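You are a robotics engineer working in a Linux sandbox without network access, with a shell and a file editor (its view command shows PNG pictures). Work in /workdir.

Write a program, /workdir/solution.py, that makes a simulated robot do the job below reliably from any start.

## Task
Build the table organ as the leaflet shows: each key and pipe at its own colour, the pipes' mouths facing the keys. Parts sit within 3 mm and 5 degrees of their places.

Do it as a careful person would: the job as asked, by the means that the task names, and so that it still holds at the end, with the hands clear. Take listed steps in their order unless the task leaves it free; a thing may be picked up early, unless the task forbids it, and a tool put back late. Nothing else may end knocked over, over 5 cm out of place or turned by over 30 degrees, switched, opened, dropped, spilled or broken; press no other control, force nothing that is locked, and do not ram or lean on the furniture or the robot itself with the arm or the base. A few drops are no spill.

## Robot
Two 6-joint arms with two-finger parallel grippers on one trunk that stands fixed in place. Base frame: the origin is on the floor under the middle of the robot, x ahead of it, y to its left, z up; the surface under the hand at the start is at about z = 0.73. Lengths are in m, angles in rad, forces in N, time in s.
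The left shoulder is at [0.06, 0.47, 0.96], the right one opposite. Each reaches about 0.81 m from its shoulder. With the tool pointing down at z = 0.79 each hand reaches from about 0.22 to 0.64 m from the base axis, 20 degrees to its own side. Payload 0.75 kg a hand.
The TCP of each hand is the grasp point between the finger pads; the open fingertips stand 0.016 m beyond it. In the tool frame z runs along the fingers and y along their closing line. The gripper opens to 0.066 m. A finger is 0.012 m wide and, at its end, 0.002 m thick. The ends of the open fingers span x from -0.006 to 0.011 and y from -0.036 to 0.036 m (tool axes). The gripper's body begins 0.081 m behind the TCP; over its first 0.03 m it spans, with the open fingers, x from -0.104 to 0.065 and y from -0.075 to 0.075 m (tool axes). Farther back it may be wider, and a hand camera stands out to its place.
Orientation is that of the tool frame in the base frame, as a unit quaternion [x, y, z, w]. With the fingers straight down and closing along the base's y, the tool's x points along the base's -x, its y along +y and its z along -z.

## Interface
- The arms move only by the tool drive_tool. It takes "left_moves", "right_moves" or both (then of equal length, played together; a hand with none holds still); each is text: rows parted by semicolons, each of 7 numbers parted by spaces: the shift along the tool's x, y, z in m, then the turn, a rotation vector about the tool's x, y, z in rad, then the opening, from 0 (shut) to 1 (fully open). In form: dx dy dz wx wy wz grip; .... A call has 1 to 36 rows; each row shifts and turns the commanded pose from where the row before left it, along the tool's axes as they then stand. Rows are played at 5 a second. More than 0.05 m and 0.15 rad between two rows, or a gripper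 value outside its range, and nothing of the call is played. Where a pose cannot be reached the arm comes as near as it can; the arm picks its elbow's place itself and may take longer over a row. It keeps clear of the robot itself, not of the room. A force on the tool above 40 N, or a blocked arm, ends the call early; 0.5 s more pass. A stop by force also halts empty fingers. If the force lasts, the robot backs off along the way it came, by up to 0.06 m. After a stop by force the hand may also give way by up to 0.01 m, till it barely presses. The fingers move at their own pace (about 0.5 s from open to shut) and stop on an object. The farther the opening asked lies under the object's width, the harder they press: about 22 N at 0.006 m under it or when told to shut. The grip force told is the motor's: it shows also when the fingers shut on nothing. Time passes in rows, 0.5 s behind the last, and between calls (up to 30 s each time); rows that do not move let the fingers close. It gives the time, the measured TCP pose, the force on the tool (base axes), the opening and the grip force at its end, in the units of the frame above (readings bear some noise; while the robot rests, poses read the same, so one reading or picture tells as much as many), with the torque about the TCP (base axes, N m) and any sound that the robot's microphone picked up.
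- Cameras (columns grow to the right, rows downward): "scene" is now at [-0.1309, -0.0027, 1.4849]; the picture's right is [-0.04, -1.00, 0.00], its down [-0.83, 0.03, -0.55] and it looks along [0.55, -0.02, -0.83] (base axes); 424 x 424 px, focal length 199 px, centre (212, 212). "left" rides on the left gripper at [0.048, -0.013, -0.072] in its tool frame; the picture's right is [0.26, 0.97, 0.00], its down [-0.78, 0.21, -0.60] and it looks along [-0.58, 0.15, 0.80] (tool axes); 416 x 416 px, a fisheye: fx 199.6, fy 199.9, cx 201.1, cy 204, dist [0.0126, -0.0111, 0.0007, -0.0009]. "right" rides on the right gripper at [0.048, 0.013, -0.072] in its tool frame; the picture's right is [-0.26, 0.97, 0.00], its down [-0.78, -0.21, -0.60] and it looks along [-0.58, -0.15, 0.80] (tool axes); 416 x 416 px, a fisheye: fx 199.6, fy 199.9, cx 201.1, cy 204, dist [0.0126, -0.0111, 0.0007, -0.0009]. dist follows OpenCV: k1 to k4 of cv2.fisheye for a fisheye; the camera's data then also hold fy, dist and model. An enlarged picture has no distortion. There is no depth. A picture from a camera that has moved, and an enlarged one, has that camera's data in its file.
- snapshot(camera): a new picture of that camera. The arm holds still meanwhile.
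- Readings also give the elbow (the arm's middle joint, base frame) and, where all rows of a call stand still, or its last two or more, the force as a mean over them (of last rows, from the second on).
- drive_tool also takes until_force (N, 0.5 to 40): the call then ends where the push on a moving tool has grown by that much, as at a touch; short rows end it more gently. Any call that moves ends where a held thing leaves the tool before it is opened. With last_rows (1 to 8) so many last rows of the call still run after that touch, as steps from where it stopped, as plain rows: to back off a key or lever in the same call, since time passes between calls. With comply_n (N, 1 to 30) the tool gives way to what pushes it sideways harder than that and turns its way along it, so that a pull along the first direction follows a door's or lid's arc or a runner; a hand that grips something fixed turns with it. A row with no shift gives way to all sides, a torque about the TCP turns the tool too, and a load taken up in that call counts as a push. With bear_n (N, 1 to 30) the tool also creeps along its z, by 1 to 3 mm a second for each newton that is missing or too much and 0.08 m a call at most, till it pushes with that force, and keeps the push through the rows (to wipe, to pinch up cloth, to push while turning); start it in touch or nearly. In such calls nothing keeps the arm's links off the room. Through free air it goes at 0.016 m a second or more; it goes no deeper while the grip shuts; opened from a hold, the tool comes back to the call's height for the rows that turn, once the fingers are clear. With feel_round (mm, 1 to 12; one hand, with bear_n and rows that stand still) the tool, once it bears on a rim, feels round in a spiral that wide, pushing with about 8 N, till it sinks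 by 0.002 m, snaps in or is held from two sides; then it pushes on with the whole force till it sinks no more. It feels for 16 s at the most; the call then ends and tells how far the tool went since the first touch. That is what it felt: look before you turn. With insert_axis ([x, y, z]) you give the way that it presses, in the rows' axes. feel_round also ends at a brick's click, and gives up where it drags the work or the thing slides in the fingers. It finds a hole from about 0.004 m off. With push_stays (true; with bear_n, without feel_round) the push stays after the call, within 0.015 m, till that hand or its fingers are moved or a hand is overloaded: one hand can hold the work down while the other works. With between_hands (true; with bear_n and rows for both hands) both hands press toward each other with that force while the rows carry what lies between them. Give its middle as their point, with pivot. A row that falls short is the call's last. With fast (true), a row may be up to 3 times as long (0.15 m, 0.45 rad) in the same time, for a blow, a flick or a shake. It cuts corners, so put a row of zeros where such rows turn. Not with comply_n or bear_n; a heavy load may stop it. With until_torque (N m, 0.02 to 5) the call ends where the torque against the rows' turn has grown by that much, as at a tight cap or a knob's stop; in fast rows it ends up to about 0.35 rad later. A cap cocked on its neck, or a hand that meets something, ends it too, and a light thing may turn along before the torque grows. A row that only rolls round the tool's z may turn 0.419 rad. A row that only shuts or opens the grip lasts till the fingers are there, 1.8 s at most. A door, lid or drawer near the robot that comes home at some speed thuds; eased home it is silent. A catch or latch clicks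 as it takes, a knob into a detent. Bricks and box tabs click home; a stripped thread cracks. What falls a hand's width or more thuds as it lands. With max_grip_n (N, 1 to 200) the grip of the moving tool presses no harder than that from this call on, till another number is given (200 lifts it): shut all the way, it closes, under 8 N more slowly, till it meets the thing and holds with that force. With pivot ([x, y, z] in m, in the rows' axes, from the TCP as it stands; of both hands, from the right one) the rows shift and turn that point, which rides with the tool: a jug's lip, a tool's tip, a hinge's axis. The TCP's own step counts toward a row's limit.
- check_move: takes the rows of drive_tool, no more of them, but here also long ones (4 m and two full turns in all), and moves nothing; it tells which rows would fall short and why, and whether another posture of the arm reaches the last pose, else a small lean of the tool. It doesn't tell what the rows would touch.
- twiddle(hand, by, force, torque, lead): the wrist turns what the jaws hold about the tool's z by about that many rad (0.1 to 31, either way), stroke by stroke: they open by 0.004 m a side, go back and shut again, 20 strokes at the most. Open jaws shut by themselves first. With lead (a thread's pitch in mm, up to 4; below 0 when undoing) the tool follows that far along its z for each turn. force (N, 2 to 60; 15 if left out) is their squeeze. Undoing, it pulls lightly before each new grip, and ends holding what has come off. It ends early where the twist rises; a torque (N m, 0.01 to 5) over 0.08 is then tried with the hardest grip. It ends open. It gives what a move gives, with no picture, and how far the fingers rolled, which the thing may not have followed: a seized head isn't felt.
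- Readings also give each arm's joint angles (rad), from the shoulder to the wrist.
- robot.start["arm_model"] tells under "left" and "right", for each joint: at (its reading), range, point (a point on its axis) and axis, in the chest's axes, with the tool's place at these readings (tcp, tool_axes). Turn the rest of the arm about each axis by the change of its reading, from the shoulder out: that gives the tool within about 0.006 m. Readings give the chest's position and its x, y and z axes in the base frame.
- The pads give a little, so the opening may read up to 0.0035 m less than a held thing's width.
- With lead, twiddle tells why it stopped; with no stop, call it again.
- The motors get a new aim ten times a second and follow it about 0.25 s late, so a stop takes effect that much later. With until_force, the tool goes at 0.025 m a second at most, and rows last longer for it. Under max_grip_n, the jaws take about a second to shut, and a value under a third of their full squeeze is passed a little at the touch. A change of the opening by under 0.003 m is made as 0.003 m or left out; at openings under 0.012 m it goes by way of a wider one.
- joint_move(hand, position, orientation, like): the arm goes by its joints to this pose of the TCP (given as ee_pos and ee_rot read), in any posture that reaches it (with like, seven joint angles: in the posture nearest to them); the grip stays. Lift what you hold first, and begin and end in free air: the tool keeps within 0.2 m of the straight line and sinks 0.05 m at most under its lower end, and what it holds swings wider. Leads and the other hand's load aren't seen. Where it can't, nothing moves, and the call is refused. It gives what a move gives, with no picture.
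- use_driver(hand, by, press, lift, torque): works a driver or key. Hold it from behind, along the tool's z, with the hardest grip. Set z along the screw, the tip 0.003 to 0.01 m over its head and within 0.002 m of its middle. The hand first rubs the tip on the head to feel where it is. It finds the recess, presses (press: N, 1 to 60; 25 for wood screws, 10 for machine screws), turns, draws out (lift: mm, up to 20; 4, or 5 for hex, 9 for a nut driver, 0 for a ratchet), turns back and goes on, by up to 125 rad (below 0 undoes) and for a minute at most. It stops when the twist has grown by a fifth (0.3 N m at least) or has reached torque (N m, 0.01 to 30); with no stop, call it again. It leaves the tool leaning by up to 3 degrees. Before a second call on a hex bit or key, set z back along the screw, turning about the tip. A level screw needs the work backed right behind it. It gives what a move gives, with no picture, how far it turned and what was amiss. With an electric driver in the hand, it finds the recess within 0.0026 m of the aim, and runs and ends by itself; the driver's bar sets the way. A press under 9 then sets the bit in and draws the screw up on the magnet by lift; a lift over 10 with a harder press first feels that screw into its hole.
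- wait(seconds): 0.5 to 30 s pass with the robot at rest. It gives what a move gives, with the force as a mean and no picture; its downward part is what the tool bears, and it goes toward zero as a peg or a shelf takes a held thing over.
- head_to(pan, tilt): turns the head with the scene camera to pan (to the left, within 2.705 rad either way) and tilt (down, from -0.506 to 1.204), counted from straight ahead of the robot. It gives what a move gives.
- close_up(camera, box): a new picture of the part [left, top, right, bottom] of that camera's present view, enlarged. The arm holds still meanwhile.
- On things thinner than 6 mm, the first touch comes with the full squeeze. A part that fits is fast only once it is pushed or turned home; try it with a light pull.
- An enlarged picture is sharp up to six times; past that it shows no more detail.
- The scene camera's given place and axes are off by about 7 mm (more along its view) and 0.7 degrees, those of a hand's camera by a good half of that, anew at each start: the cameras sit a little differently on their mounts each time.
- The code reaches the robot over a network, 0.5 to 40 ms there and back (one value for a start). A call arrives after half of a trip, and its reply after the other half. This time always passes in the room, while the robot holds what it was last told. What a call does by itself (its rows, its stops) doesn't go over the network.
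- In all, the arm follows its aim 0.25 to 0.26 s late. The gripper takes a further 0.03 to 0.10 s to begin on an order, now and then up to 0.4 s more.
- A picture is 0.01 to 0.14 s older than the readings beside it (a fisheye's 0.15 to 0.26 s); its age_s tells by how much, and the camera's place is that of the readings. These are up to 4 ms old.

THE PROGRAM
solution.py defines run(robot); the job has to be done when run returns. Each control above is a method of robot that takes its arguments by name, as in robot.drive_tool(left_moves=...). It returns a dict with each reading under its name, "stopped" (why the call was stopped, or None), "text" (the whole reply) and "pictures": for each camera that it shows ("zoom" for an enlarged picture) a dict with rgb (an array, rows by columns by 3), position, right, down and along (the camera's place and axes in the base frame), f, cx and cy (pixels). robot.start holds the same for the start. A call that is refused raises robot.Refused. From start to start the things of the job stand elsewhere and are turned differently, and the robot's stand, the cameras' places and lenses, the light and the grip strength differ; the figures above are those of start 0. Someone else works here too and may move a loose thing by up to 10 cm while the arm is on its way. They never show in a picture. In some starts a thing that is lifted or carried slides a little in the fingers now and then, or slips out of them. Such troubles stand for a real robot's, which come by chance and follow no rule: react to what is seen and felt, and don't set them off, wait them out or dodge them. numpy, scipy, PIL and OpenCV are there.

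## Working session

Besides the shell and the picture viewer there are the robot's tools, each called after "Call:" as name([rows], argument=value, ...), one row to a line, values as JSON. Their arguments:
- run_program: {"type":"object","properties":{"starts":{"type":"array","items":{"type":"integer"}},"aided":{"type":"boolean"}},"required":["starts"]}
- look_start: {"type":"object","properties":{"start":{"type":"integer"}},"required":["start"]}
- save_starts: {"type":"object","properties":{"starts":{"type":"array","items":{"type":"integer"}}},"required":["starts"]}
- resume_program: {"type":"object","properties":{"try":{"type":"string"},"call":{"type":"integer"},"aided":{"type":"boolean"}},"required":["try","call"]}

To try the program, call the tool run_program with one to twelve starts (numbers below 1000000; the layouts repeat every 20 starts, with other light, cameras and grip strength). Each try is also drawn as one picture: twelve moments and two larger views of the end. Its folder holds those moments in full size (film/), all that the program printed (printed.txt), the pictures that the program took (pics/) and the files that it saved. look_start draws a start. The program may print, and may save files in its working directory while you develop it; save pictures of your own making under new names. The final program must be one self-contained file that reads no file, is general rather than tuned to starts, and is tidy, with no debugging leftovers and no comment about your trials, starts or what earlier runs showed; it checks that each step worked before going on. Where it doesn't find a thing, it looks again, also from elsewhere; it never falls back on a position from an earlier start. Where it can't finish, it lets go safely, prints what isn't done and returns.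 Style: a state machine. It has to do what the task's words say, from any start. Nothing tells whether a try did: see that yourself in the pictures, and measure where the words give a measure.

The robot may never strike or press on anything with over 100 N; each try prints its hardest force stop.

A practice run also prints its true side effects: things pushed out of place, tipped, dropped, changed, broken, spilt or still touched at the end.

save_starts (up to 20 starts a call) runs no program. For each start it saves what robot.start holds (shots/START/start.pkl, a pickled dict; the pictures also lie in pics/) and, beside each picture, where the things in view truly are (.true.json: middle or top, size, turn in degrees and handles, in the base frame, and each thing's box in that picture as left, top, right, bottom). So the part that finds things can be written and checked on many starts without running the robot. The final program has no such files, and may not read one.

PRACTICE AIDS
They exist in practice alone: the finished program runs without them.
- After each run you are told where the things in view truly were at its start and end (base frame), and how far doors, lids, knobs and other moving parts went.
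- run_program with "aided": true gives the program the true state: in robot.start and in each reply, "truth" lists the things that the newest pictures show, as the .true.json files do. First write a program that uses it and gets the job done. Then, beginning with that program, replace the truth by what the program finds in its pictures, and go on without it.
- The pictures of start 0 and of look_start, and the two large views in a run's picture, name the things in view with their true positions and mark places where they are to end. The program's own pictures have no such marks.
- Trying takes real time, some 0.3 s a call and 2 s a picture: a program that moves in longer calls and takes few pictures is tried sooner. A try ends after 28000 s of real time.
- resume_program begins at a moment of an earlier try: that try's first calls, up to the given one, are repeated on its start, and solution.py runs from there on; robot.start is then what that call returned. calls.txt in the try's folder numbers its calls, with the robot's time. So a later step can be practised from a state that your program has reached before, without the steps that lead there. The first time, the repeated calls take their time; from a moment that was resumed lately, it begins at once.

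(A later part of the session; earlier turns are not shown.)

```bash
cd /workdir && cat parts/40_arm.py parts/50_scene.py
```

```text
# ---------------------------------------------------------------- moving an arm

READING_STEP = 2 * np.pi / 4096
BACKLASH = np.array([1.3, 1.2, 2.0, 4.5, 2.2, 3.5]) * 1e-3
FRICTION = np.array([2.5, 3.0, 3.0, 4.0, 4.0, 4.0]) * 1e-3
FRICTION_PER_LOAD = np.array([0, 1.2, 1.2, 0, 0, 0]) * 1e-3
SAG_PER_LOAD = np.array([0, 2.0, 2.0, 0, 0, 0]) * 1e-3
LONGEST_MOVE = np.array([0.7, 0.7, 0.7, 1.0, 0.9, 1.8])
SWEEP = np.array([0.65, 0.65, 0.5, 0.22, 0.25, 0.13])


class Trouble(Exception):
    """A step didn't work."""


def allowed(q, margin=0.0):
    return bool((q > LOWEST - margin).all() and (q < HIGHEST + margin).all())


def gravity_load(side, q):
    """Rough torques (N m) that the arm's weight puts on its joints."""
    shoulder, (elbow, wrist, T) = shoulder_of(side), chain(side, q)
    across, forearm = Rz(SIDES[side] * q[0]) @ Y, (wrist - elbow) / FOREARM
    roll = SIDES[side] * forearm
    pitch = Rotation.from_rotvec(q[3] * roll).apply(across)
    joints = ((shoulder, Z), (shoulder, across), (elbow, across), (wrist, roll), (wrist, pitch), (wrist, SIDES[side] * T[:3, 2]))
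    weights = ((1, 10, (shoulder + elbow) / 2), (2, 8, (elbow + wrist) / 2), (5, 9, apply(T, (-0.02, 0, -0.12))))
    return np.array([sum(w * np.cross(axis, Z) @ (centre - point) for last, w, centre in weights if j <= last)
                     for j, (point, axis) in enumerate(joints)])


def limb_box(a, b):
    return Boxes([pose(Rotation.align_vectors([b - a], [Z])[0].as_matrix(), (a + b) / 2)],
                 [(0.85 * LIMB_RADIUS, 0.85 * LIMB_RADIUS, np.linalg.norm(b - a) / 2)])


def arm_boxes(side, q, opening):
    elbow, wrist, T = chain(side, q)
    return (HAND_BODY + finger_boxes(opening)).moved(T) + limb_box(shoulder_of(side), elbow) + limb_box(elbow, wrist)


def arm_room(side, q, points, obstacles, limit):
    """The clearance of the forearm and of points that ride with the tool, also from each other."""
    elbow, wrist, T = chain(side, q)
    bones, along = np.linspace(elbow, wrist, 11), (wrist - elbow) / FOREARM
    outer = apply(T, points[points[:, 2] > -0.146]) - elbow
    aside = np.linalg.norm(outer - np.clip(outer @ along, 0, FOREARM - 0.04)[:, None] * along, axis=1)
    return min(obstacles.clearance(apply(T, points), limit), obstacles.clearance(bones, limit + LIMB_RADIUS) - LIMB_RADIUS,
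               3 * (aside.min() - LIMB_RADIUS))


class Arm:
    """One arm. Its joint angles q are the readings plus the calibrated offsets and the gears' play."""

    def __init__(self, robot, side):
        self.robot, self.side = robot, side
        self.mount = CAMERA_MOUNTS[side]
        self.offset, self.play, self.trim = np.zeros(6), np.zeros(6), np.zeros((2, 6))
        self.read = self.command = np.array(robot.start[side + "_joint angles"])[JOINTS] + READING_STEP / 2
        self.opening = self.width = robot.start[side + "_gripper_width"]
        self.way = np.zeros(6)
        self.part = self.grasp = None

    @property
    def q(self):
        return self.read + self.offset + self.play

    @property
    def T(self):
        return tool_at(self.side, self.q)

    def boxes(self):
        return arm_boxes(self.side, self.q, self.width)

    def points(self):
        """Points of the hand and of what it holds, in the tool frame."""
        load = [apply(inv(self.grasp), self.part.surface)] if self.part else []
        return np.vstack([HAND_POINTS, finger_points(self.width)] + load)

    def note(self, reply):
        read = np.array(reply[self.side + "_joint angles"])[JOINTS] + READING_STEP / 2
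        self.play = np.clip(self.play - (read - self.read), -BACKLASH, BACKLASH)
        self.read, self.width = read, reply[self.side + "_gripper_width"]
        if self.part:
            self.part.T = self.T @ inv(self.grasp)
        return reply["stopped"]

    def solve(self, T, like=None):
        """The joint angles for T that are nearest to like, or to the present ones."""
        like = self.q if like is None else like
        found = [q for q in postures(self.side, T) if np.abs(q - like).max() < 1.3 and allowed(q, RESERVE)]
        if not found:
            raise Trouble(f"the {self.side} arm can't reach there")
        return min(found, key=lambda q: np.abs(q - like).sum())

    def aim(self, q, way):
        """The command that brings the joints to rest at q when each arrives in its direction way."""
        load = gravity_load(self.side, q)
        lead = way * (BACKLASH + FRICTION + FRICTION_PER_LOAD * np.abs(load)) - SAG_PER_LOAD * load
        command = q - self.offset + lead + self.trim[(way > 0).astype(int), range(6)]
        return np.clip(command, LOWEST - 1.3 * RESERVE, HIGHEST + 1.3 * RESERVE)

    def step(self, q, way=None):
        """One move by the joints. What a joint misses by is learnt for its next move in that direction."""
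        before, guided = self.q, way is not None
        way = way if guided else np.where(q > before, 1.0, -1.0)
        command = self.aim(q, way)
        T = tool_at(self.side, command)
        try:
            reply = self.robot.joint_move(hand=self.side, position=T[:3, 3].tolist(), like=np.insert(command, 2, 0).tolist(),
                                          orientation=Rotation.from_matrix(T[:3, :3]).as_quat().tolist())
        except self.robot.Refused as refusal:
            if np.abs(q - before).max() < 0.15:
                raise Trouble(f"a move of the {self.side} arm was refused: {refusal}")
            self.step((before + q) / 2)
            return self.step(q)
        self.command, self.way = command, way
        stopped = self.note(reply)
        miss = q - self.q
        if stopped or np.abs(miss).max() > 0.06:
            raise Trouble(f"the {self.side} arm was stopped: {stopped or 'it fell short'}")
        learn = np.flatnonzero(way * (self.q - before) > (-1e-3 if guided else 3e-3))
        self.trim[(way[learn] > 0).astype(int), learn] += miss[learn]
        self.trim = np.clip(self.trim, -0.02, 0.02)

    def follow(self, path):
        for q in path:
            start = self.q
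            count = max(1, int(np.ceil(np.abs((q - start) / LONGEST_MOVE).max())))
            for k in range(1, count + 1):
                self.step(start + (q - start) * k / count)

    def way_along(self, T, direction):
        """The direction in which each joint turns when the tool goes on from T in a direction."""
        q = self.solve(T)
        return np.where(q > self.solve(shift(*-0.005 * direction) @ T, q), 1.0, -1.0)

    def approach(self, T, direction, way):
        """Comes to T with every joint arriving in its direction way, which makes small corrections exact."""
        q = self.solve(T)
        behind = way * (q - self.q)
        if (behind < np.where(way == self.way, -0.4e-3, 2e-3)).any():
            self.step(self.solve(shift(*-0.004 * direction) @ T, q) - 4e-3 * way)
        self.step(q, way)

    def drive(self, commands, **options):
        """Plays rows through the given joint commands. Returns why the call was stopped, if it was."""
        poses = [tool_at(self.side, c) for c in [self.command] + commands]
        grip = min(self.opening / FULL_OPENING, 1)
        rows = [" ".join(f"{v:.6f}" for v in (*to_twist(inv(A) @ B), grip)) for A, B in zip(poses, poses[1:])]
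        stopped = self.note(self.robot.drive_tool(**{self.side + "_moves": "; ".join(rows)}, **options))
        self.command = self.read if stopped else commands[-1]
        return stopped

    def glide(self, goal, pace=0.012, way=None, **options):
        """A straight move of the tool to goal, by at most pace a row."""
        start, q = self.T, self.q
        distance, angle = apart(start, goal)
        count = int(np.clip(np.ceil(max(distance / pace, angle / 0.08)), 1, 34))
        path = [q] + [q := self.solve(between(start, goal, k / count), q) for k in range(1, count + 1)]
        ways = [np.where(b > a, 1.0, -1.0) if way is None else way for a, b in zip(path, path[1:])]
        self.way = ways[-1]
        return self.drive([self.aim(q, w) for q, w in zip(path, ways[:1] + ways)], **options)

    def grip(self, opening):
        self.opening = min(opening, FULL_OPENING)
        self.drive([self.command] * 2)
# ---------------------------------------------------------------- what is where

HEAD_TILT = 0.9
DECK = Boxes.of(((-0.3, -0.7, 0.772), (0.176, 0.7, 0.835)))
FIXTURES = Boxes.of(((-1, -2, 0), (2, 2, TABLE)), ((-0.2, -0.07, 0), (-0.06, 0.07, 1.38)), ((-0.22, -0.12, 1.38), (-0.03, 0.12, 1.6)),
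                    ((-0.02, 0.39, 0), (0.13, 0.55, 0.96)), ((-0.02, -0.55, 0), (0.13, -0.39, 0.96)))
ON_TABLE = spread((4, 4, 0.5), (0.3, 0.3, 3))
IN_HAND = spread((2, 1, 2), (2.5, 3, 1.5))
SLIPPED = spread((7, 1.5, 7), (4, 12, 3))
FIT_FLOOR = spread(0.12, 0.05)
ROUGHLY = spread((8, 8, 0.5), (0.3, 0.3, 8))


def guesses(view, thing, cover):
    """Resting poses that put the thing's paint on a patch of that paint in the picture, the likeliest first."""
    found = []
    for rest in thing.rests:
        mark = apply(rest.T, rest.mark)
        for pixels in view.blobs(rest.paint):
            points = view.on_level(pixels[::1 + len(pixels) // 600], TABLE + mark[2])[:, :2]
            middle, (sizes, axes) = points.mean(0), np.linalg.eigh(np.cov(points.T))
            if not 0.5 < np.sqrt(12 * sizes[1]) / rest.length < 1.6 or np.linalg.norm(middle) > 1.1:
                continue
            if rest.axis is None:
                toward = view.T[:2, 3] - middle
                yaws = np.arctan2(toward[0], -toward[1]) + np.arange(-60, 61, 15) * DEG
            else:
                axis = rest.T[:3, :3] @ rest.axis
                yaws = np.arctan2(axes[1, 1], axes[0, 1]) - np.arctan2(axis[1], axis[0]) + np.array([0, np.pi])
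            half_hidden = points[:, 0].min() < 0.235
            poses = [flat(*middle - (back, 0), TABLE, yaw) @ shift(*-mark[:2]) @ rest.T
                     for yaw in yaws for back in ((0, 0.004, 0.008, 0.012) if half_hidden else (0,))]
            found += sorted(((rough_score(view, thing.shape, inv(view.T) @ T, cover), T) for T in poses), key=lambda g: -g[0])[:2]
    return [T for score, T in sorted(found, key=lambda g: -g[0]) if score > 0.12]


class Scene:
    """The robot's picture of the table, and the cameras that keep it true."""

    def __init__(self, robot):
        self.robot = robot
        self.arms = [Arm(robot, side) for side in SIDES]
        self.chest, self.stand, self.parts = make_chest(), make_stand(), make_parts()
        self.clutter = Boxes.of(((0.25, -0.7, TABLE), (0.9, 0.7, 0.96)))
        self.white = {name: white_of(picture["rgb"]) for name, picture in robot.start["pictures"].items()}
        self.head, self.head_error = None, np.eye(4)
        for arm in self.arms:
            self.fit_mount(arm, View(robot.start["pictures"][arm.side], self.white[arm.side]))

    def fit_mount(self, arm, view):
        """Finds how a hand's camera sits from where it sees the fingers."""
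        T = inv(CAMERA_MOUNTS[arm.side])
        fit = locate(view, finger_outline(arm.width), T, carried(spread((2.3, 2.3, 5), 0.25), T), Boxes(), tries=4)
        if fit.share > 0.7:
            arm.mount = inv(fit.T)

    def fit_offsets(self, sights, head_sight=None):
        """Fits the joints' offsets, the head camera's error and the chest's pose to views of the chest."""
        start = levelled(self.chest.T, TABLE + CHEST_HEIGHT * MM)
        prior = np.r_[np.tile((0.014, 0.018, 0.018, 0.035, 0.035, 0.035), 2), 0.005, 0.005, 0.008, [0.007] * 3, 0.03, 0.03, 0.05]

        def misfit(camera, chest, seen, cov):
            return np.linalg.solve(np.linalg.cholesky(cov + FIT_FLOOR), to_twist(inv(camera @ seen) @ chest))

        def residuals(x):
            chest, out = start @ flat(x[18], x[19], 0, x[20]), [x / prior]
            for arm, q, seen, cov in sights:
                camera = tool_at(arm.side, q + x[:12].reshape(2, 6)[self.arms.index(arm)]) @ arm.mount
                out.append(misfit(camera, chest, seen, cov + carried(spread(1.1, 0.3), seen)))
            if head_sight:
                out.append(misfit(head_sight[0] @ from_twist(x[12:18]), chest, *head_sight[1:]))
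            return np.concatenate(out)

        x = least_squares(residuals, np.zeros(21), x_scale=prior, loss="soft_l1", f_scale=2.5, max_nfev=8).x
        for arm, offset in zip(self.arms, x[:12].reshape(2, 6)):
            arm.offset = offset
        if head_sight:
            self.head_error, self.chest.T = from_twist(x[12:18]), start @ flat(x[18], x[19], 0, x[20])

    def other(self, arm):
        return self.arms[arm is self.arms[0]]

    def solids(self, *but):
        """The boxes of all known things, both arms and the robot's deck."""
        return sum((t.boxes() for t in [self.chest, self.stand] + self.parts + self.arms if t not in but), DECK)

    def obstacles(self, *but):
        return FIXTURES + self.clutter + self.solids(*but)

    def put(self, thing, T):
        """Records a pose. What is seated on the chest goes with it."""
        thing.T = T
        for part in self.parts:
            if part.seat is not None and thing is self.chest:
                part.T = T @ part.seat

    def hand_view(self, arm):
        view = View(self.robot.snapshot(camera=arm.side)["pictures"][arm.side], self.white[arm.side])
        view.T, view.cov = arm.T @ arm.mount, spread(2.5, 0.6)
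        return view

    def head_picture(self, box):
        return self.robot.close_up(camera="scene", box=[int(v) for v in box])["pictures"]["zoom"]

    def from_head(self, picture):
        view = View(picture, self.white["scene"])
        view.T, view.cov = view.read @ self.head_error, spread(1.5, 0.15)
        return view

    def head_view(self, points):
        """An enlarged picture of the head camera that shows the points."""
        uv = self.head.project(apply(inv(self.head.read @ self.head_error), points))
        size = int(np.clip(np.ptp(uv, axis=0).max() + 10, 70, 300))
        corner = np.clip((uv.min(0) + uv.max(0) - size) / 2, 0, self.head.image.shape[0] - size).astype(int)
        return self.from_head(self.head_picture([*corner, *corner + size]))

    def overview(self):
        """The whole table in three enlarged pictures side by side."""
        size = min(int(0.64 * self.head.focal[0]), self.head.image.shape[1] // 3)
        left, top = np.round(self.head.centre - (1.5 * size, 0.48 * size))
        tiles = [self.head_picture([left + k * size, top, left + (k + 1) * size, top + size]) for k in range(3)]
        return self.from_head({**tiles[0], "rgb": np.hstack([tile["rgb"] for tile in tiles])})

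    def measure(self, view, thing, cov, T=None, least=0.5, in_hand=False):
        """Fits a thing that is expected at T (else where it was last seen). The fit's pose is in the base frame."""
        seen_at = inv(view.T) @ (thing.T if T is None else T)
        cover = self.solids(thing).moved(inv(view.T))
        cover = cover.only(cover.distances(np.zeros(3)) > 0.014)
        fit = locate(view, thing.shape, seen_at, cov if in_hand else cov + carried(view.cov, seen_at), cover)
        fit.T = view.T @ fit.T
        return fit if fit.share >= least and fit.found >= 20 else None

    def find(self, view, thing):
        """Searches a whole picture for a thing that rests on the table."""
        best = None
        view.labels[view.behind(DECK.grown(0.003) + self.arms[0].boxes() + self.arms[1].boxes())] = -1
        for T in guesses(view, thing, DECK.moved(inv(view.T)))[:4]:
            fit = self.measure(view, thing, carried(ROUGHLY, pose(T[:3, :3])), T)
            if fit and (best is None or fit.share > best.share):
                best = fit
            if best and best.share > 0.75:
                break
        return best

    def place_stand(self):
        """The stand lies under the pipes."""
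        feet = np.array([p.T[:2, 3] for p in self.parts if p.kind == "pipe" and p.T is not None], np.float32)
        if len(feet) > 3:
            middle, size, angle = cv2.minAreaRect(feet / MM)
            self.stand.T = flat(*np.array(middle) * MM, TABLE, angle * DEG + (size[1] > size[0]) * np.pi / 2)

    def mark_clutter(self, view):
        """Whatever else shows at the back of the table (the leaflet, say) counts as a tall obstacle."""
        light = view.tones[..., 2]
        marked = (cv2.morphologyEx(light, cv2.MORPH_BLACKHAT, np.ones((7, 7))) > 0.13) | (np.abs(view.tones[..., 0]) > 0.25)
        marked &= ~view.behind(self.solids().grown(0.012))
        feet = view.on_level(np.argwhere(marked)[:, ::-1], TABLE)
        feet = feet[(feet[:, 0] > 0.5) & (feet[:, 0] < 0.85) & (np.abs(feet[:, 1]) < 0.6)]
        self.clutter = Boxes()
        for y in np.arange(-0.6, 0.6, 0.03):
            xs = np.sort(feet[(feet[:, 1] >= y) & (feet[:, 1] < y + 0.03), 0])
            if len(xs) > 12:
                self.clutter += Boxes.of(*[((xs[4] + back, y, TABLE), (xs[4] + 0.15, y + 0.03, TABLE + top))
                                           for back, top in ((0, 0.08), (0.015, 0.16), (0.03, 0.26))])
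```

```bash
cd /workdir && cat parts/60_planning.py parts/70_skills.py
```

```text
# ---------------------------------------------------------------- planning

STAND_OFF = 0.05
HOVER = 0.022
PICK_GAPS = (0.016, 0.011, 0.007)
RELEASE_GAP = 0.006
SWAP_GAP = 0.014
SWAP_COST = 1.5
PARKING = (0.25, 0.62, 1.12)


def strain(q):
    """How awkward a posture is: a stretched elbow, a straight wrist, a joint near its limit."""
    tight = np.maximum(0, np.maximum(q - HIGHEST, LOWEST - q) + 0.2)
    return 5 * max(0, 0.95 - q[2]) ** 2 + 12 * max(0, 0.55 - abs(q[4])) ** 2 + 8 * (tight ** 2).sum()


def posture_for(side, poses):
    """The least strained joint angles for a row of nearby poses, with their strain; or None."""
    best = None
    rows = [postures(side, poses[0])]
    if not any(allowed(q) for q in rows[0]):
        return None
    rows += [postures(side, T) for T in poses[1:]]
    for qs in zip(*rows):
        if all(allowed(q) and abs(q[4]) > 0.25 and np.abs(q - qs[0]).max() < 0.8 for q in qs):
            cost = max(strain(q) for q in qs)
            if best is None or cost < best[0]:
                best = cost, qs
    return best


def backed(T, distance=STAND_OFF):
    return T @ shift(z=-distance)


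class Hold:
    """An arm's grasp of a part that is at the pose T. Postures: at the part, backed off from it, and raised with it."""

    def __init__(self, arm, grasp, T, qs, gap, cost):
        self.arm, self.grasp, self.T, self.qs, self.gap, self.cost = arm, grasp, T, qs, gap, cost


def holds(arms, grasps, T, obstacles, gaps, lift):
    """The ways in which the arms can hold a part at T, come and go, and raise it by lift."""
    found = []
    for grasp in grasps:
        tool = T @ grasp.T
        reach = [(arm, posture_for(arm.side, [tool, backed(tool), raised(tool, lift)])) for arm in arms]
        reach = [(arm, *best) for arm, best in reach if best]
        if not reach:
            continue
        rooms = (obstacles.clearance(apply(tool, finger_points(grasp.width + gap)), 0.004) for gap in gaps)
        gap, finger_room = next(((gap, room) for gap, room in zip(gaps, rooms) if room > 0.4 * MM), (None, 0))
        for arm, cost, qs in reach if gap else ():
            room = min(arm_room(arm.side, q, HAND_POINTS, obstacles, 0.025) for q in qs)
            if room > 0.006:
                tightness = (1 - room / 0.025) ** 2 + 0.5 * (1 - finger_room / 0.004) ** 2 + 0.4 * gaps.index(gap)
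                found.append(Hold(arm, grasp, T, qs, gap, cost + tightness + grasp.cost / 2))
    return sorted(found, key=lambda h: h.cost)


def lift_for(part):
    return 0.055 if part.kind == "pipe" else 0.045


class Planner:
    """Chooses grasps, hand-overs and paths."""

    def __init__(self, scene):
        self.scene = scene
        self.rng = np.random.default_rng(1)
        self.lenses = {side: View(scene.robot.start["pictures"][side], scene.white[side]) for side in SIDES}

    def still(self, *but):
        return self.scene.obstacles(*self.scene.arms, *but)

    def picks(self, part):
        return holds(self.scene.arms, part.grasps, part.T, self.still(part), PICK_GAPS, lift_for(part))

    def places(self, part, arms, grasps):
        found = [hold for home in part.homes for hold in
                 holds(arms, grasps, self.scene.chest.T @ home, self.still(part), (RELEASE_GAP,), part.depth + HOVER)]
        for hold in found:
            hold.cost += 0.5 * np.log1p(self.blur(part, hold) / (0.5 * MM))
        return sorted(found, key=lambda h: h.cost)

    def blur(self, part, hold):
        """How badly the hand's camera can tell where the held part's feet are."""
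        side, lens = hold.arm.side, self.lenses[hold.arm.side]
        tool = inv(CAMERA_MOUNTS[side])
        T = tool @ inv(hold.grasp.T)
        line = Outline(lens, part.shape, T, finger_boxes(hold.grasp.width).moved(tool), spacing=6.0)
        J = edge_jacobian(lens, line, T)[line.inner != line.outer]
        cov = np.linalg.inv(J.T @ J / EDGE_NOISE ** 2 + np.linalg.inv(carried(IN_HAND, inv(hold.grasp.T))))
        return max(np.sqrt(np.trace(carried(cov, shift(*foot))[:2, :2])) for foot in part.feet)

    def swap(self, part, giver, given, taker, taken):
        """Where two arms can hold a part at once with these grasps: the giver's and the taker's Hold, or None."""
        relative = inv(given.T) @ taken.T
        closed = HAND_BODY.grown(0.012) + finger_boxes(given.width + SWAP_GAP)
        points = np.vstack([finger_points(taken.width + SWAP_GAP), HAND_POINTS])
        room = min(closed.clearance(apply(T, points), 0.02) for T in (relative, backed(relative, 0.03), shift(z=0.03) @ relative))
        if room < 0.009:
            return None
        middle = (given.T[:3, 3] + taken.T[:3, 3]) / 2
        inward = [np.array([0.3, 0.8 * SIDES[arm.side], -0.5]) for arm in (giver, taker)]
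        facing = Rotation.align_vectors(inward, [given.T[:3, 2], taken.T[:3, 2]])[0]
        obstacles, found = self.still(part), []
        for _ in range(60):
            R = (Rotation.from_rotvec(self.rng.normal(0, (0.3, 0.7, 0.3))) * facing).as_matrix()
            T = pose(R, self.rng.uniform((0.32, -0.12, 0.93), (0.45, 0.12, 1.12)) - R @ middle)
            both = [posture_for(arm.side, [T @ g.T, backed(T @ g.T, 0.06)]) for arm, g in ((giver, given), (taker, taken))]
            if None not in both:
                found.append((both[0][0] + both[1][0] + 3 * (apply(T, middle)[2] - 0.93), T, both[0][1], both[1][1]))
        for cost, T, mine, theirs in sorted(found, key=lambda f: f[0])[:12]:
            limbs = arm_boxes(giver.side, mine[0], given.width).only(slice(-2, None))
            if (obstacles.clearance(apply(T, part.surface)) > 0.035
                    and all(arm_room(giver.side, q, HAND_POINTS, obstacles, 0.04) > 0.035 for q in mine)
                    and all(arm_room(taker.side, q, HAND_POINTS, obstacles + limbs, 0.04) > 0.035 for q in theirs)):
                cost += 1 - room / 0.02 + taken.cost / 2
                return Hold(giver, given, T, mine, SWAP_GAP, cost), Hold(taker, taken, T, theirs, SWAP_GAP, 0)
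        return None

    def swap_toward(self, part, starts, ends):
        """The cheapest pair of a start and an end on different arms with a hand-over between them."""
        pairs = sorted(((a.cost + b.cost, a, b) for a in starts for b in ends if a.arm is not b.arm), key=lambda p: p[0])
        best = None
        for cost, a, b in pairs[:1500]:
            if best and cost > best[0] - 0.5:
                break
            meeting = self.swap(part, a.arm, a.grasp, b.arm, b.grasp)
            if meeting and (best is None or cost + meeting[0].cost < best[0]):
                best = cost + meeting[0].cost, a, meeting
        return best

    def first_hold(self, part):
        """How to pick a part up so that it gets to its place most easily."""
        picks, places = self.picks(part), self.places(part, self.scene.arms, part.grasps)
        if not picks or not places:
            raise Trouble(f"no hand can reach {'the place of ' if picks else ''}the {part.name}")
        direct = [(a.cost + b.cost, a) for a in picks for b in places if a.arm is b.arm and a.grasp is b.grasp]
        best = min(direct, key=lambda d: d[0], default=(np.inf, picks[0]))
        if best[0] > picks[0].cost + places[0].cost + SWAP_COST:
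            swap = self.swap_toward(part, picks, places)
            if swap and swap[0] + SWAP_COST < best[0]:
                best = swap
        return best[1]

    def next_holds(self, arm):
        """For a held part: its Hold at its place, or else the two Holds of a hand-over."""
        part, taker = arm.part, self.scene.other(arm)
        now = Hold(arm, Grasp(arm.grasp, arm.width), part.T, None, 0, 0)
        direct = self.places(part, [arm], [now.grasp])
        if direct and direct[0].cost < 2.5:
            return direct[:1]
        swap = self.swap_toward(part, [now], self.places(part, [taker], part.grasps))
        if direct and (not swap or direct[0].cost < swap[0] + SWAP_COST + 0.5):
            return direct[:1]
        if not swap:
            ends = self.places(part, [arm], part.grasps)[:6]
            for grasp in sorted(part.grasps, key=lambda g: g.cost) if ends else ():
                meeting = self.swap(part, arm, now.grasp, taker, grasp)
                if meeting and any(self.swap(part, taker, grasp, arm, end.grasp) for end in ends):
                    return meeting
            raise Trouble(f"the {part.name} can't be taken to its place as it is held")
        return swap[2]

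    def route(self, arm, goal):
        """Joint angles by which an arm and its load get to goal without touching anything."""
        obstacles, points, start = self.scene.obstacles(arm, arm.part), arm.points(), arm.q
        ends = [(q, arm_room(arm.side, q, points, obstacles, 0.04)) for q in (start, goal)]

        def length(path):
            return (np.abs(np.diff(path, axis=0)) @ SWEEP).sum()

        def free(a, b):
            for t in self.rng.permutation(np.linspace(0, 1, int(length([a, b]) / 0.025) + 3)):
                q = a + t * (b - a)
                needed = min(0.03, *(min(room, 0.6 * room) + 0.12 * length([q, end]) - 1e-4 for end, room in ends))
                if arm_room(arm.side, q, points, obstacles, 0.035) < needed:
                    return False
            return True

        def exits(q):
            T = tool_at(arm.side, q)
            vias = [v for P in (raised(T, 0.05), backed(T, 0.07), raised(backed(T), 0.08), shift(-0.04, 0, 0.17) @ T)
                    for v in postures(arm.side, P) if allowed(v, RESERVE) and np.abs(v - q).max() < 1.2]
            return [[]] + [[v] for v in vias if free(q, v)]

        if free(start, goal):
            return [goal]
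        outs, ins = [[start] + e for e in exits(start)], [e + [goal] for e in exits(goal)]
        for a, b in sorted(((a, b) for a in outs for b in ins), key=lambda p: length(p[0] + p[1])):
            if free(a[-1], b[0]):
                return a[1:] + b
        for attempt in range(150):
            via = start + self.rng.uniform(0.1, 0.9, 6) * (goal - start) + self.rng.normal(0, 0.15 + attempt / 200, 6)
            via = np.clip(via - (0, 0.3, 0, 0, 0, 0), LOWEST, HIGHEST)
            a = next((a for a in outs[::-1] if free(a[-1], via)), None)
            b = a and next((b for b in ins[::-1] if free(via, b[0])), None)
            if b:
                return a[1:] + [via] + b
        raise Trouble(f"the {arm.side} arm finds no free way")

    def viewpoint(self, arm, target, tilt, roll, distance):
        """A free posture from which a hand's camera sees a point beside the fingers, or None."""
        heading = np.arctan2(*(target - shoulder_of(arm.side))[1::-1])
        obstacles = self.scene.obstacles(arm)
        for more_tilt, farther in ((0, 0), (12, 0), (0, 0.05), (12, 0.05), (24, 0.05), (12, 0.11), (24, 0.11), (36, 0.11)):
            R = Rz(heading) @ Ry(-(tilt + more_tilt) * DEG) @ DOWN @ Rz(roll * DEG)
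            eye = target - (distance + farther) * R @ (-0.3, 0, 0.95)
            best = posture_for(arm.side, [pose(R, eye - R @ arm.mount[:3, 3])])
            if best and arm_room(arm.side, best[1][0], arm.points(), obstacles, 0.05) > 0.045:
                return best[1][0]
        return None
# ---------------------------------------------------------------- skills

CALIBRATION_VIEWS = ((25, 0), (10, 75), (40, 150), (30, -80))
ALIGNED = {"key": 0.6 * MM, "bridge": 0.6 * MM, "pipe": 1.0 * MM}
SEATED = 1.8 * MM


class Worker:
    """What the robot can do, each step checked by its cameras and readings."""

    def __init__(self, robot):
        self.robot = robot
        self.scene = Scene(robot)
        self.planner = Planner(self.scene)

    def travel(self, arm, goal):
        arm.follow(self.planner.route(arm, goal))

    def park(self, arm):
        goal = posture_for(arm.side, [pose(DOWN, np.array(PARKING) * (1, -SIDES[arm.side], 1))])[1][0]
        if np.abs(arm.q - goal).max() > 0.15:
            self.travel(arm, goal)

    def calibrate(self):
        """Finds the joints' offsets and the head camera's error from views of the chest."""
        scene, chest, sights = self.scene, self.scene.chest, []
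        for arm in scene.arms:
            nearest = np.clip(apply(inv(chest.T), shoulder_of(arm.side)), (-0.1, -0.02, 0), (0.1, 0.02, 0))
            for tilt, roll in CALIBRATION_VIEWS:
                q = self.planner.viewpoint(arm, apply(chest.T, nearest), tilt, roll, 0.19)
                if q is None:
                    continue
                self.travel(arm, q)
                view = scene.hand_view(arm)
                view.cov = spread(9, 2.8)
                fit = scene.measure(view, chest, ON_TABLE, least=0.65)
                if fit:
                    sights.append((arm, arm.read + arm.play, inv(view.T) @ fit.T, fit.cov))
                    scene.fit_offsets(sights)
            self.park(arm)
        view = scene.head_view(apply(chest.T, chest.surface))
        view.cov = spread(8, 0.7)
        fit = scene.measure(view, chest, ON_TABLE, least=0.65)
        if not fit or any(sum(s[0] is arm for s in sights) < 2 for arm in scene.arms):
            raise Trouble("the chest wasn't seen well enough")
        scene.fit_offsets(sights, (view.read, inv(view.T) @ fit.T, fit.cov))

    def close_on(self, hold, part, cov):
        """From the stand-off, steers the fingers round a part by sight and grips it."""
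        arm, scene = hold.arm, self.scene
        way = None
        for distance in (0.016, 0.0, 0.0, 0.0):
            fit = scene.measure(scene.hand_view(arm), part, cov)
            if not fit:
                raise Trouble(f"the {part.name} isn't where it was")
            part.T = fit.T
            goal = part.T @ hold.grasp.T
            off = inv(arm.T) @ goal
            if way is not None and np.abs(apply(off, FINGERTIP) - FINGERTIP).max() < 1.6 * MM:
                break
            if np.abs(off[:2, 3]).max() > 0.03 or apart(arm.T, goal)[1] > 15 * DEG:
                raise Trouble(f"the {part.name} has moved")
            way = arm.way_along(goal, goal[:3, 2]) if way is None else way
            arm.approach(backed(goal, distance), goal[:3, 2], way)
        before = inv(part.T) @ arm.T
        arm.grip(0)
        if not -4 * MM < arm.width - hold.grasp.width < 3.5 * MM:
            arm.grip(hold.grasp.width + hold.gap)
            raise Trouble(f"the fingers missed the {part.name}")
        centring = inv(before)[:3, :3] @ (hold.grasp.T[:3, 3] + hold.grasp.T[:3, :3] @ FINGERTIP - apply(before, FINGERTIP))
        arm.part, arm.grasp = part, before @ shift(y=centring[1])

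    def check_hold(self, arm, view=None):
        """Measures how the part sits in the hand."""
        part = arm.part
        view = view or self.scene.hand_view(arm)
        for cov in (IN_HAND, SLIPPED):
            fit = arm.width > 0.006 and self.scene.measure(view, part, carried(cov, inv(arm.grasp)), in_hand=True)
            if fit:
                part.T, arm.grasp = fit.T, inv(fit.T) @ arm.T
                return fit
        raise Trouble(f"the {part.name} isn't in the hand as it should be")

    def pick(self, part):
        hold = self.planner.first_hold(part)
        arm = hold.arm
        self.park(self.scene.other(arm))
        self.travel(arm, hold.qs[1])
        arm.grip(hold.grasp.width + hold.gap)
        self.close_on(hold, part, carried(ON_TABLE, pose(part.T[:3, :3])))
        part.seat = None
        arm.glide(raised(arm.T, lift_for(part)), pace=0.007)
        self.check_hold(arm)
        return arm

    def let_go(self, arm, gap):
        arm.part = None
        arm.grip(arm.width + gap)
        arm.glide(backed(arm.T), pace=0.01)

    def hand_over(self, giving, taking):
        giver, taker, part = giving.arm, taking.arm, giving.arm.part
        self.travel(giver, giving.qs[0])
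        self.check_hold(giver)
        taker.grip(taking.grasp.width + taking.gap)
        self.travel(taker, taker.solve(backed(part.T @ taking.grasp.T), taking.qs[1]))
        self.close_on(taking, part, spread(3, 2))
        self.let_go(giver, giving.gap)
        self.check_hold(taker)
        self.park(giver)
        return taker

    def sight_over_chest(self, arm):
        """The held part's pose in the chest's frame, from the hand's camera and the head's."""
        scene, part, chest = self.scene, arm.part, self.scene.chest
        view = scene.hand_view(arm)
        held, base = self.check_hold(arm, view), scene.measure(view, chest, ON_TABLE)
        if not base:
            raise Trouble("the chest isn't where it was")
        scene.put(chest, base.T)
        D = inv(base.T) @ held.T
        cov = held.cov + carried(base.cov, D) + FIT_FLOOR
        view = scene.head_view(np.vstack([apply(chest.T, chest.surface), apply(part.T, part.surface)]))
        base = scene.measure(view, chest, ON_TABLE)
        held = base and scene.measure(view, part, 4 * cov + spread(0.5, 0.3), base.T @ D, in_hand=True)
        if held:
            info = widened(held.info, carried(base.cov, D) + FIT_FLOOR)
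            D = D @ from_twist(np.linalg.solve(np.linalg.inv(cov) + info, info @ to_twist(inv(base.T @ D) @ held.T)))
        part.T = chest.T @ D
        arm.grasp = inv(part.T) @ arm.T
        return D

    def place(self, hold):
        """Lines the held part up over its place, sets it in and lets go."""
        arm, part, chest = hold.arm, hold.arm.part, self.scene.chest
        home = inv(chest.T) @ hold.T
        self.travel(arm, hold.qs[2])
        way = arm.way_along(raised(hold.T @ arm.grasp, part.depth), -Z)
        for attempt in range(3):
            for step, height in enumerate((0.007, 0.003, 0.003, 0.003, 0.003, 0.003, 0.003)):
                D = self.sight_over_chest(arm)
                miss = apply(D, part.feet) - apply(home, part.feet)
                if step > 0 and np.linalg.norm(miss[:, :2], axis=1).max() < ALIGNED[part.kind] and miss[:, 2].max() < part.depth + 0.005:
                    break
                arm.approach(chest.T @ raised(home, part.depth + height) @ arm.grasp, -Z, way)
            arm.glide(chest.T @ raised(home, -0.002) @ arm.grasp, pace=0.003, way=way)
            D = self.sight_over_chest(arm)
            miss = apply(D, part.feet) - apply(home, part.feet)
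            if miss[:, 2].max() < 0.4 * min(part.depth, 0.012):
                part.seat = home
                self.let_go(arm, RELEASE_GAP)
                self.scene.put(chest, chest.T)
                return
            arm.glide(raised(arm.T, part.depth + 0.01 - miss[:, 2].min()), pace=0.005)
        raise Trouble(f"the {part.name} doesn't go in")
```

```bash
cd /workdir && cat dev/debug.py dev/job1.py lib.py && cat f1.py | head -60
```

```text
# ======== development only
import pickle, time, traceback, os
np.set_printoptions(suppress=True,linewidth=220,precision=2)
DBG={'n':0,'moves':[],'truth':{},'fits':[],'calls':0,'t':0,'pic':0}
def _tw(t):
    n=t['name']; w=n.split(); T=flat(*t['centre'],t['yaw']*DEG)
    if 'chest' in n: return 'chest',T@shift(z=.025),t['tilt']
    if 'rail' in n: return 'key rail',T@shift(z=-.0185),t['tilt']
    if 'rack' in n: return 'pipe rack',T@shift(z=-.02),t['tilt']
    if w[-1]=='key': return w[0]+' key',T@shift(z=-.008),t['tilt']
    if w[-1]=='pipe' and w[0] in COLOURS: return w[0]+' pipe',T@shift(0,.0015,-PIPE_HEIGHTS[COLOURS.index(w[0])]/2e3),t['tilt']
    return n,T,t['tilt']
class Spy:
    def __init__(s,r): s.r=r; s.start=r.start; s.Refused=r.Refused
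    def __getattr__(s,n):
        def f(**k):
            DBG['calls']+=1
            try: r=getattr(s.r,n)(**k)
            except s.Refused as e: print('  REFUSED',DBG['calls'],n,str(e)[:200]); DBG['calls']-=1; raise
            DBG['t']=r.get('t',DBG['t']); DBG['reply']=r
            if r.get('pictures'): DBG['pic']=DBG['calls']
            if r.get('stopped'): print('  STOPPED',DBG['calls'],n,r['stopped'])
            if n in('joint_move','drive_tool') and any(w in r['text'].lower() for w in('thud','short','click','heard')): print('  TEXT',DBG['calls'],r['text'][:260].replace('\n',' '))
            if 'truth' in r: DBG['truth']={a:(b,c) for a,b,c in map(_tw,r['truth'])}
            return r
        return f
def _wrap(cls,name,after):
    old=getattr(cls,name)
    def new(*a,**k):
        r=old(*a,**k); after(r,*a,**k); return r
    setattr(cls,name,new)
_old_note=Arm.note
def _note(s,reply):
    b=s.read; r=_old_note(s,reply); DBG['moves'].append((s.side,s.command.copy(),b,s.read.copy(),s.part is not None,DBG['calls'],reply[s.side+'_contact_force'])); return r
Arm.note=_note
_old_locate=locate
def locate(view,shape,T,cov,cover,tries=2):
    f=_old_locate(view,shape,T,cov,cover,tries); DBG['last']=(T,cov,cover,f.T.copy(),f.share,f.found); return f
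def _measured(r,scene,view,thing,*a,**k):
    T,cov,cover,Tf,share,found=DBG['last']
    DBG['fits'].append(dict(pic=DBG['pic'],name=thing.name,T0=T,cov=cov,cover=(cover.T.astype('f4'),cover.half.astype('f4')),T=Tf,share=share,found=found,cam=view.T,ok=r is not None,truth=DBG['truth'].get(thing.name),white=scene.white))
    if r is None and DBG.get('loud'): print('   nofit',DBG['pic'],thing.name,'%.2f'%share,found)
_wrap(Scene,'measure',_measured)
def _sighted(D,w,arm):
    p=arm.part; home=min(p.homes,key=lambda H:apart(H,D)[1]); m=(apply(D,p.feet)-apply(home,p.feet))*1e3; F=DBG['fits'][-4:]; tr=''
    if p.name in DBG['truth'] and 'chest' in DBG['truth']: tr='true %s'%((inv(DBG['truth']['chest'][0])@DBG['truth'][p.name][0]@inv(home))[:3,3]*0+(apply(inv(DBG['truth']['chest'][0])@DBG['truth'][p.name][0],p.feet.mean(0))-apply(home,p.feet.mean(0)))*1e3).round(0)
    print('   %d'%DBG['pic'],m[0].round(1),m[1].round(1),'rot',(to_twist(inv(home)@D)[3:]/DEG).round(1),' '.join('%.2f'%f['share'] for f in F),tr)
_wrap(Worker,'sight_over_chest',_sighted)
def _desc(h): 
    g=h.grasp.T; return '%s tip%s z%s x%s q%s gap%.0f cost%.2f'%(h.arm.side,(apply(g,FINGERTIP)*1e3).round(0),g[:3,2].round(1),g[:3,0].round(1),h.qs[0].round(1),h.gap*1e3,h.cost)
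_wrap(Planner,'first_hold',lambda h,s,p:print('[%d %.0fs] %s:'%(DBG['calls'],DBG['t'],p.name),_desc(h)))
_wrap(Planner,'next_holds',lambda hs,s,a:print('  next [%d]'%DBG['calls'],' | '.join(_desc(h) for h in hs)))
_wrap(Worker,'close_on',lambda r,w,h,p,*a:print('  closed [%d] w%.1f'%(DBG['calls'],h.arm.width*1e3),'off',(to_twist(inv(h.grasp.T)@h.arm.grasp)/np.r_[[MM]*3,[DEG]*3]).round(1)))
_wrap(Worker,'calibrate',lambda r,w:print('calibrated [%d]'%DBG['calls'],[(a.offset*1e3).round(0) for a in w.scene.arms],[(to_twist(inv(CAMERA_MOUNTS[a.side])@a.mount)*1e3).round(1) for a in w.scene.arms],(to_twist(w.scene.head_error)*1e3).round(1),w.scene.chest.T[:2,3]*1e3,round(yaw_of(w.scene.chest.T)/DEG,1)))
_old_run=run
def run(robot):
    t=time.time()
    try: _old_run(Spy(robot))
    except Exception: traceback.print_exc(file=__import__('sys').stdout)
    pickle.dump({k:DBG[k] for k in('moves','fits')},open('log.pkl','wb')); print('real %.0fs cpu %.0fs'%(time.time()-t,time.process_time()))


def run(robot):
    w=Worker(robot); sc=w.scene
    for a in sc.arms: w.park(a)
    robot.head_to(pan=0,tilt=HEAD_TILT); sc.head=View(robot.snapshot(camera='scene')['pictures']['scene'],sc.white['scene'])
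    def survey(cov):
        v=sc.overview(); v.cov=cov
        for t in [sc.chest]+sc.parts[:10]+sc.parts[:9:-1]:
            f=sc.find(v,t)
            if f: t.T=f.T
            else: print('missing',t.name)
        sc.place_stand(); sc.mark_clutter(v)
    survey(spread(8,.7)); w.calibrate(); survey(spread(1.5,.15)); DBG['loud']=1
    for p in [sc.parts[i] for i in TODO]:
        arm=w.pick(p)
        while True:
            hs=w.planner.next_holds(arm)
            if len(hs)==1: w.place(hs[0]); break
            arm=w.hand_over(*hs)
    for a in sc.arms: w.park(a)
TODO=[4,5,6]
import numpy as np, cv2, pickle, json, glob, time, sys
from scipy.spatial.transform import Rotation
for _f in sorted(glob.glob('/workdir/parts/*.py')):
    exec(compile(open(_f).read(),_f,'exec'))
np.set_printoptions(suppress=True,linewidth=200)
J6=[0,1,3,4,5,6]
def loadpic(p):
    d=json.load(open(p[:-4]+'.json')); d['rgb']=cv2.imread(p)[...,::-1].copy(); return d
def save(n,im): cv2.imwrite(n,np.ascontiguousarray(im[...,::-1]))
def rgb8(v,g=1.0): return (255*np.clip(v.image*0.8,0,1)**g).astype(np.uint8)
def grid(ims,cols,h=424,names=None):
    ims=[np.ascontiguousarray(cv2.resize(i,(int(round(i.shape[1]*h/i.shape[0])),h),interpolation=cv2.INTER_AREA if i.shape[0]>h else cv2.INTER_CUBIC)) for i in ims]
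    w=max(i.shape[1] for i in ims); ims=[np.pad(i,((0,0),(0,w-i.shape[1]),(0,0))) for i in ims]
    for i,n in zip(ims,names or []): cv2.putText(i,str(n),(3,14),0,0.45,(255,255,0),1)
    while len(ims)%cols: ims.append(np.zeros_like(ims[0]))
    return np.vstack([np.hstack(ims[i:i+cols]) for i in range(0,len(ims),cols)])
def rectify(v,M,xr,yr,res,z=0,g=1.0):
    Xg,Yg=np.meshgrid(np.arange(xr[0],xr[1],res),np.arange(yr[1],yr[0],-res))
    uv=v.project(apply(M,np.stack([Xg,Yg,np.full_like(Xg,z)],-1))).astype(np.float32)
    return cv2.remap(rgb8(v,g),uv[...,0],uv[...,1],cv2.INTER_CUBIC)
def ruled(im,xr,yr,res,step=10):
    im=np.ascontiguousarray(im); o=im.copy()
    for x in range(int(np.ceil(xr[0]*1e3/step))*step,int(xr[1]*1e3),step):
        u=int(round((x/1e3-xr[0])/res)); cv2.line(o,(u,0),(u,im.shape[0]),(0,255,255))
        if x%(2*step)==0: cv2.putText(im,str(x),(u-10,12),0,0.38,(0,0,255)); cv2.putText(o,str(x),(u-10,12),0,0.38,(0,0,255))
    for y in range(int(np.ceil(yr[0]*1e3/step))*step,int(yr[1]*1e3),step):
        u=int(round((yr[1]-y/1e3)/res)); cv2.line(o,(0,u),(im.shape[1],u),(0,255,255))
        if y%(2*step)==0: cv2.putText(im,str(y),(2,u+3),0,0.38,(0,0,255)); cv2.putText(o,str(y),(2,u+3),0,0.38,(0,0,255))
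    return (im*0.8+o*0.2).astype(np.uint8)
def rr(v,M,xr,yr,res,step=10,g=1.0):
    xr=np.array(xr)*MM; yr=np.array(yr)*MM; return ruled(rectify(v,M,xr,yr,res*MM,0,g),xr,yr,res*MM,step)
def readT(r,h): return pose(Rotation.from_quat(r[h+'_ee_rot']).as_matrix(),r[h+'_ee_pos'])
def overlay(v,items,s=2,im=None):
    if im is None: im=cv2.resize(rgb8(v,0.8),None,fx=s,fy=s,interpolation=cv2.INTER_CUBIC)
    for it in items:
        shape,T=it[:2]; cover=it[2] if len(it)>2 else Boxes()
        line=Outline(v,shape,T,cover)
        if len(line.points)<2: continue
        off,q,sh=edge_offsets(v,line,1.2)
        for u,o,qq,h in zip(line.uv,off,q,sh):
            col=(0,255,0) if (qq>0.2 and abs(o)<1) else (0,128,255) if h else (255,0,255)
            cv2.circle(im,tuple(np.round(((u+0.5)*s-0.5)*4).astype(int)),4,col,-1,cv2.LINE_AA,2)
    return im
def truthposes(t): return {x['name']:flat(*x['centre'],x['yaw']*DEG) for x in t}
def ba(make,params,views,free=None,iters=5,reach=1.5,prior=3.0,verbose=True):
    """views: list of [view,T,cover,(T0,cov)]; make(**params)->Shape"""
    params=dict(params); free=free or list(params)
    for it in range(iters):
        S=make(**params); dS=[]
        for k in free:
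            for e in (1e-4,-1e-4):
                S2=make(**{**params,k:params[k]+e})
                if len(S2.points)==len(S.points): break
            dS.append((S2.points-S.points)/e)
        H=np.eye(len(free))/prior**2; g=np.zeros(len(free)); res=[]
        for V in views:
            v,T,cover=V[:3]; T0,cov=V[3] if len(V)>3 else (T,spread(20,10))
            V[1]=T=refine(v,S,T,T0,cov,cover,reaches=(2.5,reach) if it==0 else (reach,)).T
            line=Outline(v,S,T,cover)
            if len(line.points)<8: continue
            off,q,_=edge_offsets(v,line,reach); J=edge_jacobian(v,line,T)
            w=np.clip(2*q-0.2,0,1)*np.where(line.grazing,0.2,1); off=np.where(w>0,off,0); w=w/(1+(off/0.7)**2)**2/0.36
            P=np.stack([(J[:,:3]*d[line.index]).sum(1) for d in dS],1)
            st=np.linalg.inv(cov); A=np.linalg.inv(J.T@(J*w[:,None])+st); B=J.T@(P*w[:,None])
            H+=P.T@(P*w[:,None])-B.T@A@B; g+=P.T@(w*off)-B.T@A@(J.T@(w*off)-st@to_twist(inv(T0)@T)); res+=list(off[w>0.5])
        d=np.linalg.solve(H,g)
        for k,x in zip(free,d): params[k]+=x
    sd=np.sqrt(np.diag(np.linalg.inv(H)))
    if verbose: print(' '.join('%s=%.2f(%.2f)'%(k,params[k],s) for k,s in zip(free,sd)),'rms %.3f n %d'%(np.std(res),len(res)))
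    return params
exec(open('lib.py').read())
keys=[make_key(i) for i in range(8)]; pipes=[make_pipe(i) for i in range(8)]
rail=make_bridge('rail','black',27,37,RAIL_Y,rounding=.45); rack=make_bridge('rack','pine',32,40,RACK_Y,hole=16)
chest=Thing('chest',chest_shape()); ss=Shape(); ss.solid((-112,-60,0),(112,60,40)); stand=Thing('stand',ss)
FLOOR=Boxes.of(((-1,-2,0),(2,2,TABLE)))
def load(s):
    t={}
    for f in glob.glob(f'shots/{s}/pics/*.true.json'):
        d=json.load(open(f)); d=d if isinstance(d,list) else d.get('things',d)
        for x in d: t[x['name']]=x
    W=truthposes(t.values()); chest.T=levelled(W['organ wind chest'],.794); rail.T=levelled(W['black key rail'],.73); rack.T=levelled(W['pipe rack board'],.73)
    for i,c in enumerate(COLOURS): keys[i].T=levelled(W[c+' organ key'],.73) if c+' organ key' in W else None
    a,b=W['orange lipped organ pipe'][:3,3],W['yellow lipped organ pipe'][:3,3]; d=b-a; stand.T=flat(*((a+b)/2)[:2],0.73,np.arctan2(d[1],d[0]))@shift(y=-0.0355)
    for c,(x,y) in dict(orange=(-87,37),green=(-29,37),red=(29,37),yellow=(87,37),purple=(-87,-37),teal=(-29,-37),pink=(29,-37),blue=(87,-37)).items():
        n=c+' lipped organ pipe'; pipes[COLOURS.index(c)].T=flat(*apply(stand.T,[x*MM,y*MM,.006]),yaw_of(W[n]) if n in W else yaw_of(stand.T))
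def ok(side,T): return [q for q in postures(side,T) if (q>LOWEST).all() and (q<HIGHEST).all() and abs(q[4])>0.25]
def options(part,P,obs,gap,lift,fm=1*MM):
    out=set()
    for k,g in enumerate(part.grasps):
        T=P@g.T; sides=[s for s in SIDES if ok(s,T) and ok(s,raised(T,lift))]
        if not sides: continue
        if obs.clearance(apply(T,finger_points(g.width+gap)),.01)<fm or obs.clearance(apply(T,HAND_POINTS),.02)<.008: continue
        out|={(s,k) for s in sides}
    return out
ORDER=keys+[rail,rack]+pipes
if __name__=='__main__':
  for s in range(20):
    load(s); row=[]
    for p in ORDER:
        if p.T is None: row.append('?'); continue
        obs=sum((t.boxes() for t in ORDER+[chest,stand] if t is not p),FLOOR)
        A=options(p,p.T,obs,14*MM,.05); H=chest.T@p.home; B=options(p,H,obs,5*MM,p.depth+.015)
        row.append(('p' if not A else '')+('X' if not B else '') or ('.' if A&B else 'h' if any(a[0]!=b[0] for a in A for b in B) else 'r')); p.T=H
    print('%2d'%s,chest.T[:2,3].round(2),'%4d'%(yaw_of(chest.T)/DEG),''.join(row[:8]),''.join(row[8:10]),''.join(row[10:]),'stand',stand.T[:2,3].round(2),int(yaw_of(stand.T)/DEG))
```

Call:
run_program(starts=[5], aided=true)

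```text
start 5: the program ran to its end; ended at 40 s after 35 calls; force stops 0; side effects: none; picture: runs/011_start5/film.png
truly, at the start (base frame, m): organ wind chest middle [0.493, -0.05, 0.769], turned -90.0 degrees; black key rail middle [0.265, -0.043, 0.748], turned -96.0 degrees; pipe rack board middle [0.352, -0.054, 0.75], turned -98.0 degrees; red organ key middle [0.494, -0.343, 0.738], turned -112.0 degrees; orange organ key middle [0.376, -0.391, 0.738], turned -99.0 degrees; yellow organ key middle [0.425, -0.525, 0.738], turned -41.0 degrees; green organ key middle [0.359, -0.256, 0.738], turned 88.0 degrees; teal organ key middle [0.282, -0.376, 0.738], turned -8.0 degrees; blue organ key middle [0.49, -0.453, 0.738], turned 179.0 degrees; purple organ key middle [0.369, -0.327, 0.738], turned -97.0 degrees; pink organ key middle [0.469, -0.266, 0.738], turned 78.0 degrees; red lipped organ pipe middle [0.455, 0.23, 0.841], turned -88.0 degrees; orange lipped organ pipe middle [0.467, 0.346, 0.833], turned -110.0 degrees; yellow lipped organ pipe middle [0.449, 0.172, 0.825], turned -91.0 degrees; green lipped organ pipe middle [0.461, 0.287, 0.821], turned -76.0 degrees; teal lipped organ pipe middle [0.389, 0.295, 0.815], turned -102.0 degrees
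truly, at the end (base frame, m): organ wind chest middle [0.493, -0.05, 0.769], turned -90.0 degrees; black key rail middle [0.265, -0.043, 0.748], turned -96.0 degrees; pipe rack board middle [0.352, -0.054, 0.75], turned -98.0 degrees; red organ key middle [0.494, -0.343, 0.738], turned -112.0 degrees; orange organ key middle [0.376, -0.391, 0.738], turned -99.0 degrees; yellow organ key middle [0.425, -0.525, 0.738], turned -41.0 degrees; green organ key middle [0.359, -0.256, 0.738], turned 88.0 degrees; teal organ key middle [0.282, -0.376, 0.738], turned -8.0 degrees; blue organ key middle [0.49, -0.453, 0.738], turned 179.0 degrees; purple organ key middle [0.369, -0.327, 0.738], turned -97.0 degrees; pink organ key middle [0.469, -0.266, 0.738], turned 78.0 degrees; red lipped organ pipe middle [0.455, 0.23, 0.841], turned -88.0 degrees; orange lipped organ pipe middle [0.467, 0.346, 0.833], turned -110.0 degrees; yellow lipped organ pipe middle [0.449, 0.172, 0.825], turned -91.0 degrees; green lipped organ pipe middle [0.461, 0.287, 0.821], turned -76.0 degrees; teal lipped organ pipe middle [0.389, 0.295, 0.815], turned -102.0 degrees
Traceback (most recent call last):
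  File "solution.py", line 1571, in run
    try: _old_run(Spy(robot))
         ~~~~~~~~^^^^^^^^^^^^
  File "solution.py", line 1503, in run
    survey(spread(8,.7)); w.calibrate(); survey(spread(1.5,.15)); DBG['loud']=1
                          ~~~~~~~~~~~^^
  File "solution.py", line 1543, in new
    r=old(*a,**k); after(r,*a,**k); return r
  File "solution.py", line 1367, in calibrate
    self.travel(arm, q)
    ~~~~~~~~~~~^^^^^^^^
  File "solution.py", line 1351, in travel
    arm.follow(self.planner.route(arm, goal))
    ~~~~~~~~~~^^^^^^^^^^^^^^^^^^^^^^^^^^^^^^^
  File "solution.py", line 912, in follow
    self.step(start + (q - start) * k / count)
    ~~~~~~~~~^^^^^^^^^^^^^^^^^^^^^^^^^^^^^^^^^
  File "solution.py", line 902, in step
    raise Trouble(f"the {self.side} arm was stopped: {stopped or 'it fell short'}")
<run_path>.Trouble: the right arm was stopped: it fell short
real 34s cpu 5s
```

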